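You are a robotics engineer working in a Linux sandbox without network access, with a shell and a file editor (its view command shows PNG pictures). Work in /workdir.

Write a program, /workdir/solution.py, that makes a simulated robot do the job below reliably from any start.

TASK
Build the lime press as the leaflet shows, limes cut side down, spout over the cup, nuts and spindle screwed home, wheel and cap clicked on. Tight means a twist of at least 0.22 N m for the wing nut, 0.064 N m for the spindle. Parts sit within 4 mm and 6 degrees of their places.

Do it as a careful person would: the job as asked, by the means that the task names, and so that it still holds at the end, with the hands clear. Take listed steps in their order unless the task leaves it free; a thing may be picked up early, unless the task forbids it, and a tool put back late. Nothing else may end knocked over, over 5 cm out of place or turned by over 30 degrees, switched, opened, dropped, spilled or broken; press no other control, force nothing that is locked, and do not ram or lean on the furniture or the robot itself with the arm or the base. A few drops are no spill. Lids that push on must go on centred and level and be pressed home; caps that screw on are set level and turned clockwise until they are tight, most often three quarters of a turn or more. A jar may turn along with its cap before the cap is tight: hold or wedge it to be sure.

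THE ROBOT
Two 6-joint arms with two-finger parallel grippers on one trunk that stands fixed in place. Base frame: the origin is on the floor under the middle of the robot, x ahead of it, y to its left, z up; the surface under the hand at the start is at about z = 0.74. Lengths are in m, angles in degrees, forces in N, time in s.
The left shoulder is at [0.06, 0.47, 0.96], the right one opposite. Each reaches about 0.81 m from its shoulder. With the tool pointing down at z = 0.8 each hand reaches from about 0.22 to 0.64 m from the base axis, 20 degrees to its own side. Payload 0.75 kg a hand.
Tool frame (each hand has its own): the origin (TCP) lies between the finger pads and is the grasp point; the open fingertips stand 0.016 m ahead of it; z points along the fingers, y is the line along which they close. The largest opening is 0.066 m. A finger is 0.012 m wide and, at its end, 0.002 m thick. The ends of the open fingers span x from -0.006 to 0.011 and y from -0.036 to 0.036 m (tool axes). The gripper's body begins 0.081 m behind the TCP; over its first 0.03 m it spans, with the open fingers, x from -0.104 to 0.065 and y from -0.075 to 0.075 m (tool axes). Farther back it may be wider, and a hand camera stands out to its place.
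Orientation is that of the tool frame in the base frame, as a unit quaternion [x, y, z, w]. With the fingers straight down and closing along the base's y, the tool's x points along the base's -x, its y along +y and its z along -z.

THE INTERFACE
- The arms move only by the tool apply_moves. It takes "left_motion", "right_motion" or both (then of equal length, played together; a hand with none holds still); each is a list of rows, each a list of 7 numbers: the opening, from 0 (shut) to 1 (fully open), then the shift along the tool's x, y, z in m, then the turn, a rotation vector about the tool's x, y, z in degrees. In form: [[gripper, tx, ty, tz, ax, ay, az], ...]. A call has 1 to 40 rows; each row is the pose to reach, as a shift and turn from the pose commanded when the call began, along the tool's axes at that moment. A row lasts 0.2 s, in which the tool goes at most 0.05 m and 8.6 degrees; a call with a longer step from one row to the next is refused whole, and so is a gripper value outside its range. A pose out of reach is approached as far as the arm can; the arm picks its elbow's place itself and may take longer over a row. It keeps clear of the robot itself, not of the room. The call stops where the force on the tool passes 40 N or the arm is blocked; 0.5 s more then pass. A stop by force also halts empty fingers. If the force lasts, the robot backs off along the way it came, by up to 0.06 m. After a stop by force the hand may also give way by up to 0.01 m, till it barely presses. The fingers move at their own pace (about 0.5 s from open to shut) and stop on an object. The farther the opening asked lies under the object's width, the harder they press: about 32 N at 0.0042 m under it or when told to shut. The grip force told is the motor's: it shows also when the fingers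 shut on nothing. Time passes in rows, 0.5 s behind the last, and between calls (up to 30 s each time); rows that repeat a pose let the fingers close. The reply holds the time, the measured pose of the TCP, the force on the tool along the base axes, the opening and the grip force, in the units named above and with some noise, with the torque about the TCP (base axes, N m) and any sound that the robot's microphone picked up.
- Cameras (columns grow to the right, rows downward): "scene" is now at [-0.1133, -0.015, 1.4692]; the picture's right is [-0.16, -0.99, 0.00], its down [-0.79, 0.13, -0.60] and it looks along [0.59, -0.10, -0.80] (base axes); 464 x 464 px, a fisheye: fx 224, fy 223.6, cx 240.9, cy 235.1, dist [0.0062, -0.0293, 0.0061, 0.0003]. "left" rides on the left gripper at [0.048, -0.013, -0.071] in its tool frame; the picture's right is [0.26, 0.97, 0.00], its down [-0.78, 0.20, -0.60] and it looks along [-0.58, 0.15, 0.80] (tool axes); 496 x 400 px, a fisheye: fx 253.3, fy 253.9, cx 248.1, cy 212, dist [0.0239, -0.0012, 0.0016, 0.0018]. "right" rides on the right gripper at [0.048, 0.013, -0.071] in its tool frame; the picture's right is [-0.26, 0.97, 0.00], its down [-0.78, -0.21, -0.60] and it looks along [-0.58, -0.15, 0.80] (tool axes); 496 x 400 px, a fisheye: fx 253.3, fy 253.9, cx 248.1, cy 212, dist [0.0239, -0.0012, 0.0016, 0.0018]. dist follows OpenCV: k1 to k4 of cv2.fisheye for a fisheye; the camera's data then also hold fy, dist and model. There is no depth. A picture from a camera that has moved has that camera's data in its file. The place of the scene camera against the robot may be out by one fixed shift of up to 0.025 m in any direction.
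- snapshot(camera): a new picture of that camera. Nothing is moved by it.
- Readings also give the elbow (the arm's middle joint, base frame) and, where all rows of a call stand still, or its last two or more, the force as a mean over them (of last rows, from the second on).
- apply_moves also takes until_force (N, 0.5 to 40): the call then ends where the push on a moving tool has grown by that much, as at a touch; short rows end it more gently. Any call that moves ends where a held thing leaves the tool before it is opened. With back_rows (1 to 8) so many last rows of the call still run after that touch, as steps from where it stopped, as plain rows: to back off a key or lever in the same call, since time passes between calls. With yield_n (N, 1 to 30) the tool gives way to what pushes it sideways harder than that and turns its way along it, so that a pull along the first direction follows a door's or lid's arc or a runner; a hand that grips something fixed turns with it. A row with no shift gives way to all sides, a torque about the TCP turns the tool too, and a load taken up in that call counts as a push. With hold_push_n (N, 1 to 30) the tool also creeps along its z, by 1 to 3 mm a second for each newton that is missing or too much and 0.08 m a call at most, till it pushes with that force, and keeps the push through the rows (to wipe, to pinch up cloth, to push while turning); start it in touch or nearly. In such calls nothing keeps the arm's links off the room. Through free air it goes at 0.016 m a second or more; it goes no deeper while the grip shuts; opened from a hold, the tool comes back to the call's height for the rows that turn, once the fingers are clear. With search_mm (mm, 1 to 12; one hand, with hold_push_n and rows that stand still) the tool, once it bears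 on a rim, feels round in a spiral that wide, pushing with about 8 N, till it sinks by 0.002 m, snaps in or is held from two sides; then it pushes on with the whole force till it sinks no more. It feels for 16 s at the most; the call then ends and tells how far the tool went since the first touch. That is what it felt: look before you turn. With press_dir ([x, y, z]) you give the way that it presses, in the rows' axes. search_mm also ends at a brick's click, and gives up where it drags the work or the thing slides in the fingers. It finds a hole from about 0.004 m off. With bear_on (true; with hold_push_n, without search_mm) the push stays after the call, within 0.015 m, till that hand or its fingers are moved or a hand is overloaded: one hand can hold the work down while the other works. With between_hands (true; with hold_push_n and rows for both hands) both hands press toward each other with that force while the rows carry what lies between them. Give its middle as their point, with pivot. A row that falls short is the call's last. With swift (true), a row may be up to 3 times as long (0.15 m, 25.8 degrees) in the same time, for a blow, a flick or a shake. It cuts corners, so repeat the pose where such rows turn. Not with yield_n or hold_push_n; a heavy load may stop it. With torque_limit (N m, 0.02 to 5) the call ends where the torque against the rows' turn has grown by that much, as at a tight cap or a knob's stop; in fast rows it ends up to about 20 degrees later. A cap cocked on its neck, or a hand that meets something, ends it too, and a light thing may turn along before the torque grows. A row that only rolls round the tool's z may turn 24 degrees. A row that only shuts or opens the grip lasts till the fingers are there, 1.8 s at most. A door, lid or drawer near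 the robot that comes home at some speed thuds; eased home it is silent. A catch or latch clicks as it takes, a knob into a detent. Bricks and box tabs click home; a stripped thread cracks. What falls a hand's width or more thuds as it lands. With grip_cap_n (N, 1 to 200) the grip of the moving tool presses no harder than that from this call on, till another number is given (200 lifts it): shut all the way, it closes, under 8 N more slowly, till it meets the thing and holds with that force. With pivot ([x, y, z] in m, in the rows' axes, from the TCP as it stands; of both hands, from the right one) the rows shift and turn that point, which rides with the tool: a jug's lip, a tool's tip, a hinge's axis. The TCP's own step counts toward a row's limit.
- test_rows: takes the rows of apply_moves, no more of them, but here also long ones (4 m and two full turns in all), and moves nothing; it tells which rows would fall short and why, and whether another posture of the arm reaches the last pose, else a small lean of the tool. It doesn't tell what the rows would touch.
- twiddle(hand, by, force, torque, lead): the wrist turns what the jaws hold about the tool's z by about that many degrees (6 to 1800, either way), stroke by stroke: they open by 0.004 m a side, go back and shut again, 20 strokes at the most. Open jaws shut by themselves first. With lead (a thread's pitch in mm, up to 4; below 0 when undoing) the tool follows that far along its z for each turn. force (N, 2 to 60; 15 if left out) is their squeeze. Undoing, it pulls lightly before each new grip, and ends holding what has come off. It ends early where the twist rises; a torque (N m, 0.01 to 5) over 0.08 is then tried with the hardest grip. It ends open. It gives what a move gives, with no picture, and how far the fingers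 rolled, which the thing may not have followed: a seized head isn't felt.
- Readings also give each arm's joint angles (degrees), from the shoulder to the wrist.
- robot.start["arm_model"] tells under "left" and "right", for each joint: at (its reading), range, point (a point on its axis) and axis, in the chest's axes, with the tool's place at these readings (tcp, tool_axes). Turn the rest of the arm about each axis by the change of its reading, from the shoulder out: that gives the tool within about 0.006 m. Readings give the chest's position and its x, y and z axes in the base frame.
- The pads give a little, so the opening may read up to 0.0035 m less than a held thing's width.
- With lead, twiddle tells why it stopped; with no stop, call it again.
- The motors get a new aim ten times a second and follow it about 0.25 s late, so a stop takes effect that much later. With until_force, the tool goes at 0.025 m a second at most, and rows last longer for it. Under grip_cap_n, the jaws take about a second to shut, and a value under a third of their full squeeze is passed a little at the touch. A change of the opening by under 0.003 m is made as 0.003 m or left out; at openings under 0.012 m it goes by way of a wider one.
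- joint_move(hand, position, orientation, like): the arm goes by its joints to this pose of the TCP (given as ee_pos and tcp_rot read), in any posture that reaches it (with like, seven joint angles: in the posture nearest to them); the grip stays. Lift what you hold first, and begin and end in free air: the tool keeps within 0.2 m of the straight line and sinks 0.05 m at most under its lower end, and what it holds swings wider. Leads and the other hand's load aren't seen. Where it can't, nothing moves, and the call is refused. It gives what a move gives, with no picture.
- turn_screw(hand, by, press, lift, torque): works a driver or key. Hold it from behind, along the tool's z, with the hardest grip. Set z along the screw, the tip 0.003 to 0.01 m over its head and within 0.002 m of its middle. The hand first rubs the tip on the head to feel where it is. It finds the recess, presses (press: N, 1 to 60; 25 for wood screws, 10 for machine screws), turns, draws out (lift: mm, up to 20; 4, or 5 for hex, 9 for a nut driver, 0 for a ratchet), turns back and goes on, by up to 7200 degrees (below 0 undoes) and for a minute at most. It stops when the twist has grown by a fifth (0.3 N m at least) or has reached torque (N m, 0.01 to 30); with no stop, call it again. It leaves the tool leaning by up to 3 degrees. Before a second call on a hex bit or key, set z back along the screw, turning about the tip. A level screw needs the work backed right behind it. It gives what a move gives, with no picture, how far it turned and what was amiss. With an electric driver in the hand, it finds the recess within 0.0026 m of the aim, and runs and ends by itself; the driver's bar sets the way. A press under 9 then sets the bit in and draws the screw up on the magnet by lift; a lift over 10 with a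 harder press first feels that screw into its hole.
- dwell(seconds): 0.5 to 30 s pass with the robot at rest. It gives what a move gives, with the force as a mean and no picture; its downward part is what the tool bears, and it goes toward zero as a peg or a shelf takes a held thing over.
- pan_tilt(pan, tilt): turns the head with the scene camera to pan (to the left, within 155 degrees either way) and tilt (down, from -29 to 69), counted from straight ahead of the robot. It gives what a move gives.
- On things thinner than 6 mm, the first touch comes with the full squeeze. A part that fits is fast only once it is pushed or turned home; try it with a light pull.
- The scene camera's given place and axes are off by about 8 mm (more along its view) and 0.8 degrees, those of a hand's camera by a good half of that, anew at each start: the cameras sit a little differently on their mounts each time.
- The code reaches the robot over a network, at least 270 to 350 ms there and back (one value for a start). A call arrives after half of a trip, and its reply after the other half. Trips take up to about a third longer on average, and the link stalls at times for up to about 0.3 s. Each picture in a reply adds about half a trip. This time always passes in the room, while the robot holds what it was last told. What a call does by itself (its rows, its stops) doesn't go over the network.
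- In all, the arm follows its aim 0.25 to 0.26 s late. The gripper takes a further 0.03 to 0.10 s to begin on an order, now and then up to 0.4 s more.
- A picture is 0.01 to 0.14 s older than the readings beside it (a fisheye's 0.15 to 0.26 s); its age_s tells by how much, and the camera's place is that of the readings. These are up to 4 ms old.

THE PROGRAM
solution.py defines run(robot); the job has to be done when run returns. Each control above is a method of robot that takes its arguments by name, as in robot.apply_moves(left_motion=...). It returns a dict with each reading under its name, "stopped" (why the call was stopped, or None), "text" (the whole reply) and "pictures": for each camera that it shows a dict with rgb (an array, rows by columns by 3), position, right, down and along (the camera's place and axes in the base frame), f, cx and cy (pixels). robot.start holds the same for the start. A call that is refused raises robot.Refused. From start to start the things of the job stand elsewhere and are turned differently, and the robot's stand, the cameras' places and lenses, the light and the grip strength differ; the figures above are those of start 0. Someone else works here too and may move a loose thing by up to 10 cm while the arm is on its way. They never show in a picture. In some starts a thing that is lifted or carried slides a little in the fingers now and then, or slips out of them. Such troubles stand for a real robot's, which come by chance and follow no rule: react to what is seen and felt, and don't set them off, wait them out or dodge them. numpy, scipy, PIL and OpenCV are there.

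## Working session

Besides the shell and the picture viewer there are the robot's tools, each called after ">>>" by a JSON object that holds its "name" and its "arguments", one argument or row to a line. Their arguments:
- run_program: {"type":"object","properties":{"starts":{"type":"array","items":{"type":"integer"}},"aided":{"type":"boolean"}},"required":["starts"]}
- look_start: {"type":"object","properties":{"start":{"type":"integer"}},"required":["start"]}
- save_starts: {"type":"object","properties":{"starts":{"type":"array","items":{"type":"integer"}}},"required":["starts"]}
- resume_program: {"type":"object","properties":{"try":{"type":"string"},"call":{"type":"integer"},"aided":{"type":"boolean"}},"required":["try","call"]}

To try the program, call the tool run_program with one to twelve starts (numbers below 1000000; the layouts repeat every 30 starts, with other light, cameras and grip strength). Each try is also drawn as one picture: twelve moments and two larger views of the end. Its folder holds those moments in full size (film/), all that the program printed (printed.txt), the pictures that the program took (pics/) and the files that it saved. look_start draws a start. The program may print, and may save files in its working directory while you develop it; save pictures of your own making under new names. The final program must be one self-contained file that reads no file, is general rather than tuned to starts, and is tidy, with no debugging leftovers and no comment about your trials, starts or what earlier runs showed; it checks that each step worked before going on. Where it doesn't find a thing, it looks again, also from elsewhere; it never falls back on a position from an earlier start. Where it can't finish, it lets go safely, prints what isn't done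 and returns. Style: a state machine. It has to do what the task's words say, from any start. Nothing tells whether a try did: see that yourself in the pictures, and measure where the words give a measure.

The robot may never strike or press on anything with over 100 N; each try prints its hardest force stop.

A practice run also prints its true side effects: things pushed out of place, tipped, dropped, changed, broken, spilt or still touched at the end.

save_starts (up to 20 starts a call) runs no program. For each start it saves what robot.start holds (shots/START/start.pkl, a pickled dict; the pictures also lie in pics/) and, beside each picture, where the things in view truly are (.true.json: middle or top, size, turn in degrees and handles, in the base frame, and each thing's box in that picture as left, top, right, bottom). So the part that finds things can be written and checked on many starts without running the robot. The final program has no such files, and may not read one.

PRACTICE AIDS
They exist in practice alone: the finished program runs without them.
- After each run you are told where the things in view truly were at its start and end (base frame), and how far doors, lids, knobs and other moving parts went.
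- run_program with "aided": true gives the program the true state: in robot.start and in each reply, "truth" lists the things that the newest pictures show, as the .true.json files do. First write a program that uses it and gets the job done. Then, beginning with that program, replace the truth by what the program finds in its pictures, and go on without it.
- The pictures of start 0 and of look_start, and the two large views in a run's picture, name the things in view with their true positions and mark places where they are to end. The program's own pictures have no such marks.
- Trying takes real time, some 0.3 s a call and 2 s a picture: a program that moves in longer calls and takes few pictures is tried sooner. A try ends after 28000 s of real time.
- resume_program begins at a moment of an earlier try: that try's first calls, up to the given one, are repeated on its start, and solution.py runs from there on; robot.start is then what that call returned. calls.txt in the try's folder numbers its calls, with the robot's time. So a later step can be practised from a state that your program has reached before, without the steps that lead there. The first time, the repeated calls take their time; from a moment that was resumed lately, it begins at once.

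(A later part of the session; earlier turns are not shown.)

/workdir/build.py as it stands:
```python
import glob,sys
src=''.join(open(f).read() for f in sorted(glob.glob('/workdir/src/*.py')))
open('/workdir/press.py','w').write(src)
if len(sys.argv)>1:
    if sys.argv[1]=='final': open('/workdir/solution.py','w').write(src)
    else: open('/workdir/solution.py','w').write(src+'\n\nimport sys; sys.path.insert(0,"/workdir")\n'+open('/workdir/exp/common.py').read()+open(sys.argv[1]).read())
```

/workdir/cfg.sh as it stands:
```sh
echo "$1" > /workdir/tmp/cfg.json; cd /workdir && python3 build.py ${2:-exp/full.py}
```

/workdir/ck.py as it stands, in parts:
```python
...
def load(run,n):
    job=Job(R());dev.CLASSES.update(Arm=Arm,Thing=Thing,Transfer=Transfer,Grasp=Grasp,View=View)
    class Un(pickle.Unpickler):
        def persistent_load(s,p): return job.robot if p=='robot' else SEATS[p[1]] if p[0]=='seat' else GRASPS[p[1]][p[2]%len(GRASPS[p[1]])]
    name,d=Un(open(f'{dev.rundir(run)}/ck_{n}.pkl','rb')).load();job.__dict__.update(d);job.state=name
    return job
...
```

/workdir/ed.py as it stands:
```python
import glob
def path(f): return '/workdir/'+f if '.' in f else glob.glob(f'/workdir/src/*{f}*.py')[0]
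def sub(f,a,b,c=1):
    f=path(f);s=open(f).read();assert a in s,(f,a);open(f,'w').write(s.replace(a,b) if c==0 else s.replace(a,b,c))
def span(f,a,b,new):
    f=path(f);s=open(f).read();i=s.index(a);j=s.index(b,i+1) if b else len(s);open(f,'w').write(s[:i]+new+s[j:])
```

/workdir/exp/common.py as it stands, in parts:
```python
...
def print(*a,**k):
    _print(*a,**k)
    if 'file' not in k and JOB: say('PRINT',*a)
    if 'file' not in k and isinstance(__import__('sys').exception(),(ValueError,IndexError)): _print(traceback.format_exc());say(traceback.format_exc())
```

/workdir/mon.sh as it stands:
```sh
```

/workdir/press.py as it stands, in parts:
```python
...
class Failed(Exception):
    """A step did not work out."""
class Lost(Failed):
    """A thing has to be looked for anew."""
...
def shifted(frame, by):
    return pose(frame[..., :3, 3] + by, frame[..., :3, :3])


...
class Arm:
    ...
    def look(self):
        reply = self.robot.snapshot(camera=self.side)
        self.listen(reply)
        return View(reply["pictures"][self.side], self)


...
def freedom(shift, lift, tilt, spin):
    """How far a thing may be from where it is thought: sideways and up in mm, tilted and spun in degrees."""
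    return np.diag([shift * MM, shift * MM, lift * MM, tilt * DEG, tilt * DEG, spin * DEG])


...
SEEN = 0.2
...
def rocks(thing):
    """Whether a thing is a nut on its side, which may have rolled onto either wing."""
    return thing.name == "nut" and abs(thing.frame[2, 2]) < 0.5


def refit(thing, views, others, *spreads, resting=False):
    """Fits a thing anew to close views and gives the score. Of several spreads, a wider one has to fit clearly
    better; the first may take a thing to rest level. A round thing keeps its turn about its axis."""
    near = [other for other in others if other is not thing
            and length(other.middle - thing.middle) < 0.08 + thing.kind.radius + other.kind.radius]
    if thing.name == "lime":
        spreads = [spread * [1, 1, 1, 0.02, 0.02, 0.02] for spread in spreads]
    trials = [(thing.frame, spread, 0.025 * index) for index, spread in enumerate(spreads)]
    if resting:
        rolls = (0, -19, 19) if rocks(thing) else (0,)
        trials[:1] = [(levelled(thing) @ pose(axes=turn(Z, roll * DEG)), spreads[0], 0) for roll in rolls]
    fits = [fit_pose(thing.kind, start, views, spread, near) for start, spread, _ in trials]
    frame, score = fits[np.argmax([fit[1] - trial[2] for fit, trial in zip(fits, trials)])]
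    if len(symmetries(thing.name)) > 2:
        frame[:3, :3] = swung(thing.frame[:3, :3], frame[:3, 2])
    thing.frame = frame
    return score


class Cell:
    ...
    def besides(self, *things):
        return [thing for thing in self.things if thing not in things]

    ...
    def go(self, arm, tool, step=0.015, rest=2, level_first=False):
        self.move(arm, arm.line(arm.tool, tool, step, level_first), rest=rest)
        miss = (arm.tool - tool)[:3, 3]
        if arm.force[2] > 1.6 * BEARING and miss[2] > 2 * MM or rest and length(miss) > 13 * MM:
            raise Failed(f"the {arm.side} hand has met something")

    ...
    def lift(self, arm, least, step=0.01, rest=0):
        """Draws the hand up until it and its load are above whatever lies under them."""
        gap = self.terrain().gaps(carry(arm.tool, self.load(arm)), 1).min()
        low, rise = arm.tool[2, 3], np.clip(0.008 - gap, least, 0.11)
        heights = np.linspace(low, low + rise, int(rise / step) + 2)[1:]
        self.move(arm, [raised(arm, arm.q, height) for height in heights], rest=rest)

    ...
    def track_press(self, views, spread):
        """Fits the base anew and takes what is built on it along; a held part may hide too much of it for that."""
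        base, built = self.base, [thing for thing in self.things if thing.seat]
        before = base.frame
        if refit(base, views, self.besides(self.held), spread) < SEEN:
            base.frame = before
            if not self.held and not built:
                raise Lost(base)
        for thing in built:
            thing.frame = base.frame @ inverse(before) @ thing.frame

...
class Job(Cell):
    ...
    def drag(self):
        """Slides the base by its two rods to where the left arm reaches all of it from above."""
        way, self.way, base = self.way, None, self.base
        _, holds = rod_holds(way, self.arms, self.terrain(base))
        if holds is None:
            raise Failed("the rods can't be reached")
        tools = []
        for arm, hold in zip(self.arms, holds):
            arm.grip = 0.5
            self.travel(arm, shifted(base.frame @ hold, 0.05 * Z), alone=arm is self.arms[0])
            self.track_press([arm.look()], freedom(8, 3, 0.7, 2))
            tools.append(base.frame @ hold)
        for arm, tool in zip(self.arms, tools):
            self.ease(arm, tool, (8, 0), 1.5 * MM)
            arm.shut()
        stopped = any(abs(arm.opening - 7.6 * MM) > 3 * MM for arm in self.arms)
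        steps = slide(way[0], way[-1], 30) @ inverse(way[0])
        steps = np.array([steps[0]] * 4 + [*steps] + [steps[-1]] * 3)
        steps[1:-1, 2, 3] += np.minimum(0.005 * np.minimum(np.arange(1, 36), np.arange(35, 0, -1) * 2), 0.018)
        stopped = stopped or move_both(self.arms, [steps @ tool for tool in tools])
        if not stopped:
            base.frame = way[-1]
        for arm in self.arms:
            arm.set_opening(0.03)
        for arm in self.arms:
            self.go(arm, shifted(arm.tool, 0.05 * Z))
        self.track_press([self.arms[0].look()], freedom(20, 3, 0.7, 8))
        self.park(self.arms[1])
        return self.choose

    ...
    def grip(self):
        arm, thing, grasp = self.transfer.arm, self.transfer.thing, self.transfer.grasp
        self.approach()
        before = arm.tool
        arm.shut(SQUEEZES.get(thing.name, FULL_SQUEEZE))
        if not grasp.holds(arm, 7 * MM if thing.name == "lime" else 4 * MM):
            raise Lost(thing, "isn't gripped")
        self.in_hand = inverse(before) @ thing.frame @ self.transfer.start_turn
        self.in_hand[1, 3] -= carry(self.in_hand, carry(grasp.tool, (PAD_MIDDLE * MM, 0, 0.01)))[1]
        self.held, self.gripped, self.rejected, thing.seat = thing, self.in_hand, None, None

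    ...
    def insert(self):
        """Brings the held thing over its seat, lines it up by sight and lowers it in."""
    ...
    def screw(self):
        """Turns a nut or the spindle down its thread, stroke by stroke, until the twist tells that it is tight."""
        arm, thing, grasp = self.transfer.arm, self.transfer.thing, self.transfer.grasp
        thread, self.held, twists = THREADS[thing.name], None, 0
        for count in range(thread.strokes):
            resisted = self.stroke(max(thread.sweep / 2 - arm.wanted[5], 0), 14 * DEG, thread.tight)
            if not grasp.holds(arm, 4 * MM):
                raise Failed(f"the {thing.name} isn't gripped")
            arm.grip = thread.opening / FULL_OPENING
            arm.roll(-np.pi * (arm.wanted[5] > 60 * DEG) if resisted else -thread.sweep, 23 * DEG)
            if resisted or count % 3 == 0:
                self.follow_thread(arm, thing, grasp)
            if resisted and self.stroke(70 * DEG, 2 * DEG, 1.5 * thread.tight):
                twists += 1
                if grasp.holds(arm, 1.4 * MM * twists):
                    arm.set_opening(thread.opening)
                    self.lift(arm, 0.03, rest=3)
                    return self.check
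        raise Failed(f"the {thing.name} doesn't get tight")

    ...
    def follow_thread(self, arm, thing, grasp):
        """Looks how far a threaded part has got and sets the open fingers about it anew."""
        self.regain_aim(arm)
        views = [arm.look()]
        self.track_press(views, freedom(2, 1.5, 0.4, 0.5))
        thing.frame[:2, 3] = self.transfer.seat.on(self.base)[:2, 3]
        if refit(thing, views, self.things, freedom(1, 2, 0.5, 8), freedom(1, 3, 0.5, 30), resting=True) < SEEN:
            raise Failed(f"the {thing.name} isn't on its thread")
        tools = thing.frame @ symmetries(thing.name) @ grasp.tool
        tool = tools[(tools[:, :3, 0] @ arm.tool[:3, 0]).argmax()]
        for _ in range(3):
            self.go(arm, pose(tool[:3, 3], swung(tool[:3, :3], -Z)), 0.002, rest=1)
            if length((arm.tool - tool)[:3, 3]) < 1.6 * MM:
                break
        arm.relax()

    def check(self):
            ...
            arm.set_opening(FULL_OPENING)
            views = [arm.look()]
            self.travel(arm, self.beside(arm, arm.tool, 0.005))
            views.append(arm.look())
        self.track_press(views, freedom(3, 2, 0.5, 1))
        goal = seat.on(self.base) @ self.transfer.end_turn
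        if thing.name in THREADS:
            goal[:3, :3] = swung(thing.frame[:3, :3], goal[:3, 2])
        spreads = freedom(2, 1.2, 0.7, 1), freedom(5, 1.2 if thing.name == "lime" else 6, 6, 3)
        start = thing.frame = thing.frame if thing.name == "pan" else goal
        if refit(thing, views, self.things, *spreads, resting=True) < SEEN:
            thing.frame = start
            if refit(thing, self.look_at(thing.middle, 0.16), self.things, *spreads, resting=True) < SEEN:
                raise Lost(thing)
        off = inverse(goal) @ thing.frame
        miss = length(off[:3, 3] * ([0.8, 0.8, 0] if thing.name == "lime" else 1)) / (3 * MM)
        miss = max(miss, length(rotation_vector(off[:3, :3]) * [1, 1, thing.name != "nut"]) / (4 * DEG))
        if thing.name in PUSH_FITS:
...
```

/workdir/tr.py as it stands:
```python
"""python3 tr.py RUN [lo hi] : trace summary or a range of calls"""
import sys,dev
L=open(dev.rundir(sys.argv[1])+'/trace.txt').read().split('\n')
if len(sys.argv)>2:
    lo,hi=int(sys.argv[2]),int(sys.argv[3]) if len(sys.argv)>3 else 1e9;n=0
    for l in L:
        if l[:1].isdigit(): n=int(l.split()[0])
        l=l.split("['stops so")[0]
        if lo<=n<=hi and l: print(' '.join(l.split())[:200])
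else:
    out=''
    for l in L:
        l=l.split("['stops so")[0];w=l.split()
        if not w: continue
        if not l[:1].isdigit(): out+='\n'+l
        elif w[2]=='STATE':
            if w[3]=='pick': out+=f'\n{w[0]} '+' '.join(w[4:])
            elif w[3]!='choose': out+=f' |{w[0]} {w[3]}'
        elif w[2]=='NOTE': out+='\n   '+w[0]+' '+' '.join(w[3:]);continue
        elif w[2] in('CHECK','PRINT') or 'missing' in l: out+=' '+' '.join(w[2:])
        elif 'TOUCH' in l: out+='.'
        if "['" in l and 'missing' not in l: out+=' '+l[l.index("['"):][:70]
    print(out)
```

```bash
cd /workdir && cat > /tmp/e2.py <<'E'
import sys; sys.path.insert(0,'/workdir')
from ed import *
sub('70_cell','''        rolls = (0, -19, 19) if rocks(thing) else (0,)
''','''        rolls = (0, -19, 19) if rocks(thing) else (0, 25, 50) if thing.name == "nut" else (0,)
''')
sub('70_cell','''        if refit(base, views, self.besides(self.held), spread) < SEEN:
''','''        spreads = [spread] if built else [spread, freedom(20, 3, 0.7, 8)]
        if refit(base, views, self.besides(self.held), *spreads) < SEEN:
''')
sub('80_job','''            self.go(arm, shifted(arm.tool, 0.05 * Z))
        self.track_press([self.arms[0].look()], freedom(20, 3, 0.7, 8))''','''            self.lift(arm, 0.05, rest=2)
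        self.track_press([self.arms[0].look()], freedom(8, 3, 0.7, 3))''')
sub('80_job','''                raise Failed(f"the {thing.name} isn't gripped")
            arm.grip = thread.opening''','''                raise Lost(thing, "isn't gripped")
            if count == 0:
                thing.frame = arm.tool @ self.in_hand
            arm.grip = thread.opening''')
sub('80_job','freedom(1, 2, 0.5, 8), freedom(1, 3, 0.5, 30), resting=True) < SEEN:\n            raise Failed(f"the {thing.name} isn\'t on its thread")','freedom(1, 2, 0.5, 12), freedom(1, 6, 0.5, 20), resting=True) < SEEN:\n            raise Lost(thing, "isn\'t on its thread")')
sub('80_job','''        spreads = freedom(2, 1.2, 0.7, 1), freedom(5, 1.2 if thing.name == "lime" else 6, 6, 3)
''','''        spin, lift = 13 if thing.name == "nut" else 1, 1.2 if thing.name == "lime" else 6
        spreads = freedom(2, 1.2, 0.7, spin), freedom(5, lift, 6, 3)
''')
E
python3 /tmp/e2.py; awk 'length>120 {print FILENAME": "FNR}' src/*; bash cfg.sh '{"troubles":14}'; cat exp/full.py | head -70; (time timeout 550 python3 mock.py) 2>&1 | tail -8
```

```text
def run(robot):
    job,state,cfg=begin(robot)
    def stop(job,state):
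        return state.__name__==cfg.get('at','insert') and job.transfer.thing.name==cfg.get('until') or job.troubles>cfg.get('troubles',99) or job.robot.n>cfg.get('calls',1e9)
    drive(job,state,stop)
    import resource
    print('clock',job.arms[0].reply['clock'],'calls',job.robot.n,'cpu',round(time.process_time()),'real',round(time.time()-T0),'MB',resource.getrusage(resource.RUSAGE_SELF).ru_maxrss//1024)
  File "/workdir/solution.py", line 197, in __init__
    self.shoulder = np.array(robot.start["chest position"]) + [0.06, 0.47 * self.sign, 0]
                             ~~~~~~~~~~~^^^^^^^^^^^^^^^^^^
KeyError: 'chest position'

real	0m1.171s
user	0m1.293s
sys	0m0.051s
```

```bash
cd /workdir && cat cfg.sh; cat mock.py | head -60; ls -la shots/0/start.pkl; python3 -c "
import pickle;print(list(pickle.load(open('shots/0/start.pkl','rb'))))"
```

```text
echo "$1" > /workdir/tmp/cfg.json; cd /workdir && python3 build.py ${2:-exp/full.py}
"""python3 mock.py : runs solution.py (harness build) from the checkpoint in tmp/cfg.json on a kinematic mock; fits always succeed"""
import os,sys,json,pickle,numpy as np,time
sys.path.insert(0,'/workdir');os.makedirs('/workdir/runs/mock',exist_ok=True);os.chdir('/workdir/runs/mock')
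import solution as S,dev
from scipy.spatial.transform import Rotation as Rot
class Refused(Exception): pass
class Mock:
    Refused=Refused
    def __init__(s):
        s.s0=pickle.load(open('/workdir/shots/0/start.pkl','rb'));s.start={'pictures':{}};s.clock=0;s.aim={};s.op={};s.rolled=0
    def reply(s,stopped=None):
        r=dict(clock=s.clock,stopped=stopped,text='',pictures={})
        for a in S.JOB.arms:
            h=a.side;q=s.aim.setdefault(h,a.aim.copy());m=q+a.lag(q,a.heading)*1.0;e,_,_,t=S.chain(a.shoulder,m)
            r.update({h+'_joint angles':np.insert(m*a.reading_signs/S.DEG,2,0),h+'_ee_pos':t[:3,3],h+'_tcp_rot':Rot.from_matrix(t[:3,:3]).as_quat(),h+'_elbow':e,h+'_opening':s.op.setdefault(h,a.opening),h+'_grip_force':0,h+'_contact_force':[0,0,0],h+'_moment':[0,0,0]})
        return r
    def apply_moves(s,**kw):
        stop=None;s.clock+=.85
        for a in S.JOB.arms:
            rows=kw.get(a.side+'_motion')
            if not rows: continue
            json.dumps(kw);assert 1<=len(rows)<=40;rows=np.array(rows);assert np.isfinite(rows).all()
            q=s.aim.setdefault(a.side,a.aim.copy());T=a.tool_at(q)@S.pose(rows[:,1:4],Rot.from_rotvec(rows[:,4:],degrees=True).as_matrix())
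            d=S.inverse(np.array([a.tool_at(q),*T[:-1]]))@T;pure=not rows[:,[1,2,4,5]].any()
            if S.length(d[:,:3,3]).max()>.05 or S.length(S.rotation_vector(d[:,:3,:3])).max()>(24 if pure else 8.6)*S.DEG: raise Refused('step')
            n=a.solve(T[-1]);n[5]=q[5]+rows[-1,6]*S.DEG if pure else n[5];assert np.isfinite(n).all() and abs(n[5])<181*S.DEG,n
            s.aim[a.side]=n;s.clock+=.2*len(rows);t=S.JOB.transfer
            w=.0076 if not t or not t.grasp else t.grasp.width
            s.op[a.side]=rows[-1,0]*.066 if rows[-1,0]>0 else w-.0005
            if 'torque_limit' in kw:
                s.rolled+=rows[-1,6]
                if s.rolled>700: stop='torque';s.rolled=690 if s.rolled<2000 and rows[-1,6]>40 else 0
        r=s.reply(stop)
        if S.JOB.transfer and S.JOB.transfer.thing.name=='wheel' and S.JOB.transfer.seat and S.JOB.arms[0].tool[2,3]<.955 and S.JOB.held and S.JOB.tries[S.JOB.transfer.seat]: r['heard']='snap'
        return r
    def joint_move(s,hand,position,orientation,like):
        a=S.JOB.arms[hand=='right'];s.aim[hand]=np.delete(like,2)*S.DEG*a.reading_signs;return s.reply()
    def snapshot(s,camera): s.clock+=.3;return {'pictures':{camera:s.s0['pictures'][camera]}}
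S.fit_pose=lambda shape,frame,*a,**k:(frame.copy(),.5);S.judge=S.explore=lambda t,*a:.5-S.length(t.middle-S.JOB.base.middle)
def aim(pan,v):
    if not hasattr(aim,"n"): aim.n=1;pan.frame=pan.frame@S.pose(axes=S.turn(S.Z,-.5))
S.aim_spout=aim
if __name__=='__main__': S.run(Mock())
-rw-r--r-- 1 agent agent 1841317 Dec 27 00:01 shots/0/start.pkl
['stopped', 'text', 'clock', 'left_ee_pos', 'left_tcp_rot', 'left_contact_force', 'left_moment', 'left_opening', 'left_grip_force', 'left_joint angles', 'left_elbow', 'right_ee_pos', 'right_tcp_rot', 'right_contact_force', 'right_moment', 'right_opening', 'right_grip_force', 'right_joint angles', 'right_elbow', 'chest position', 'chest axes', 'head pan, tilt', 'pictures', 'arm_model']
```

```bash
cd /workdir && grep -n "def persistent_load" -A3 dev.py; bash cfg.sh '{"troubles":6,"resume":["042.40",440],"state":"choose"}'; (time timeout 550 python3 mock.py) 2>&1 | tail -6; python3 tr.py mock | cut -c1-170; bash cfg.sh '{"troubles":14}'
```

```text
the press is built; the cap may not be quite home
clock 1024.0500000000043 calls 970 cpu 59 real 57 MB 251

real	0m58.998s
user	0m56.941s
sys	0m2.058s

440 right crossbar stage w30 lean0. |450 put_down.
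457 left crossbar seat w30 lean0. |467 insert.. |478 check CHECK crossbar [0. 0. 0.] [ 0.2 -0.2 -0. ] True
482 right washer stage w21 lean0. |492 put_down.
499 left washer seat w21 lean10. |509 insert.. |520 check CHECK washer [-0. -0. 0.] [-0.2 0.2 -0. ] True
524 right washer stage w21 lean0. |534 put_down.
541 left washer seat w21 lean10. |551 insert.. |562 check CHECK washer [-0. -0. 0.] [-0.2 0.1 -0. ] True
566 right nut stage w34 lean119. |576 put_down.
583 left nut stage w39 lean55. |593 put_down.
601 right nut stage w39 lean46. |611 put_down.
618 left nut seat w17 lean0. |628 insert...... |642 screw |660 check CHECK nut [-0. -0. 0.] [ -0.3 0.1 -63.2] True
665 left nut seat w17 lean0. |674 insert...... |687 screw |712 check CHECK nut [0. 0. 0.] [ 0.3 -0. -85.4] True |717 centre
721 right spindle stage w28 lean70. |731 put_down.
738 left spindle seat w28 lean40. |748 insert............. |768 regrip. |778 screw |787 check CHECK spindle [0.2 0.1 0. ] [ 0.2 -0.1 -34.4] True
792 right wheel stage w56 lean0. |802 put_down.
809 left wheel seat w56 lean0. |819 insert.. |828 click |831 check CHECK wheel [-0. -0. 0.] [-0.2 0.2 -0. ] True
835 right cap stage w18 lean0. |845 put_down.
852 left cap seat w18 lean0. |862 insert.. |871 click.. |877 press..... |888 check CHECK cap [-0. -0. 0.] [-0.2 0.2 -0. ] False
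892 left cap seat w18 lean0. |901 insert.. |910 click.. |916 press..... |927 check CHECK cap [-0. -0. 0.] [-0.2 0.2 -0. ] False
931 left cap seat w18 lean0. |940 insert.. |949 click.. |955 press.... |965 check CHECK cap [-0. -0. 0.] [-0.2 0.2 -0. ] True |969 finish |970 report PRINT the press is b
```

```bash
cd /workdir && cat tmp/cfg.json; rm -f tmp/mon.txt; (nohup bash mon.sh >/dev/null 2>&1 &)
```

```text
{"troubles":14}
```

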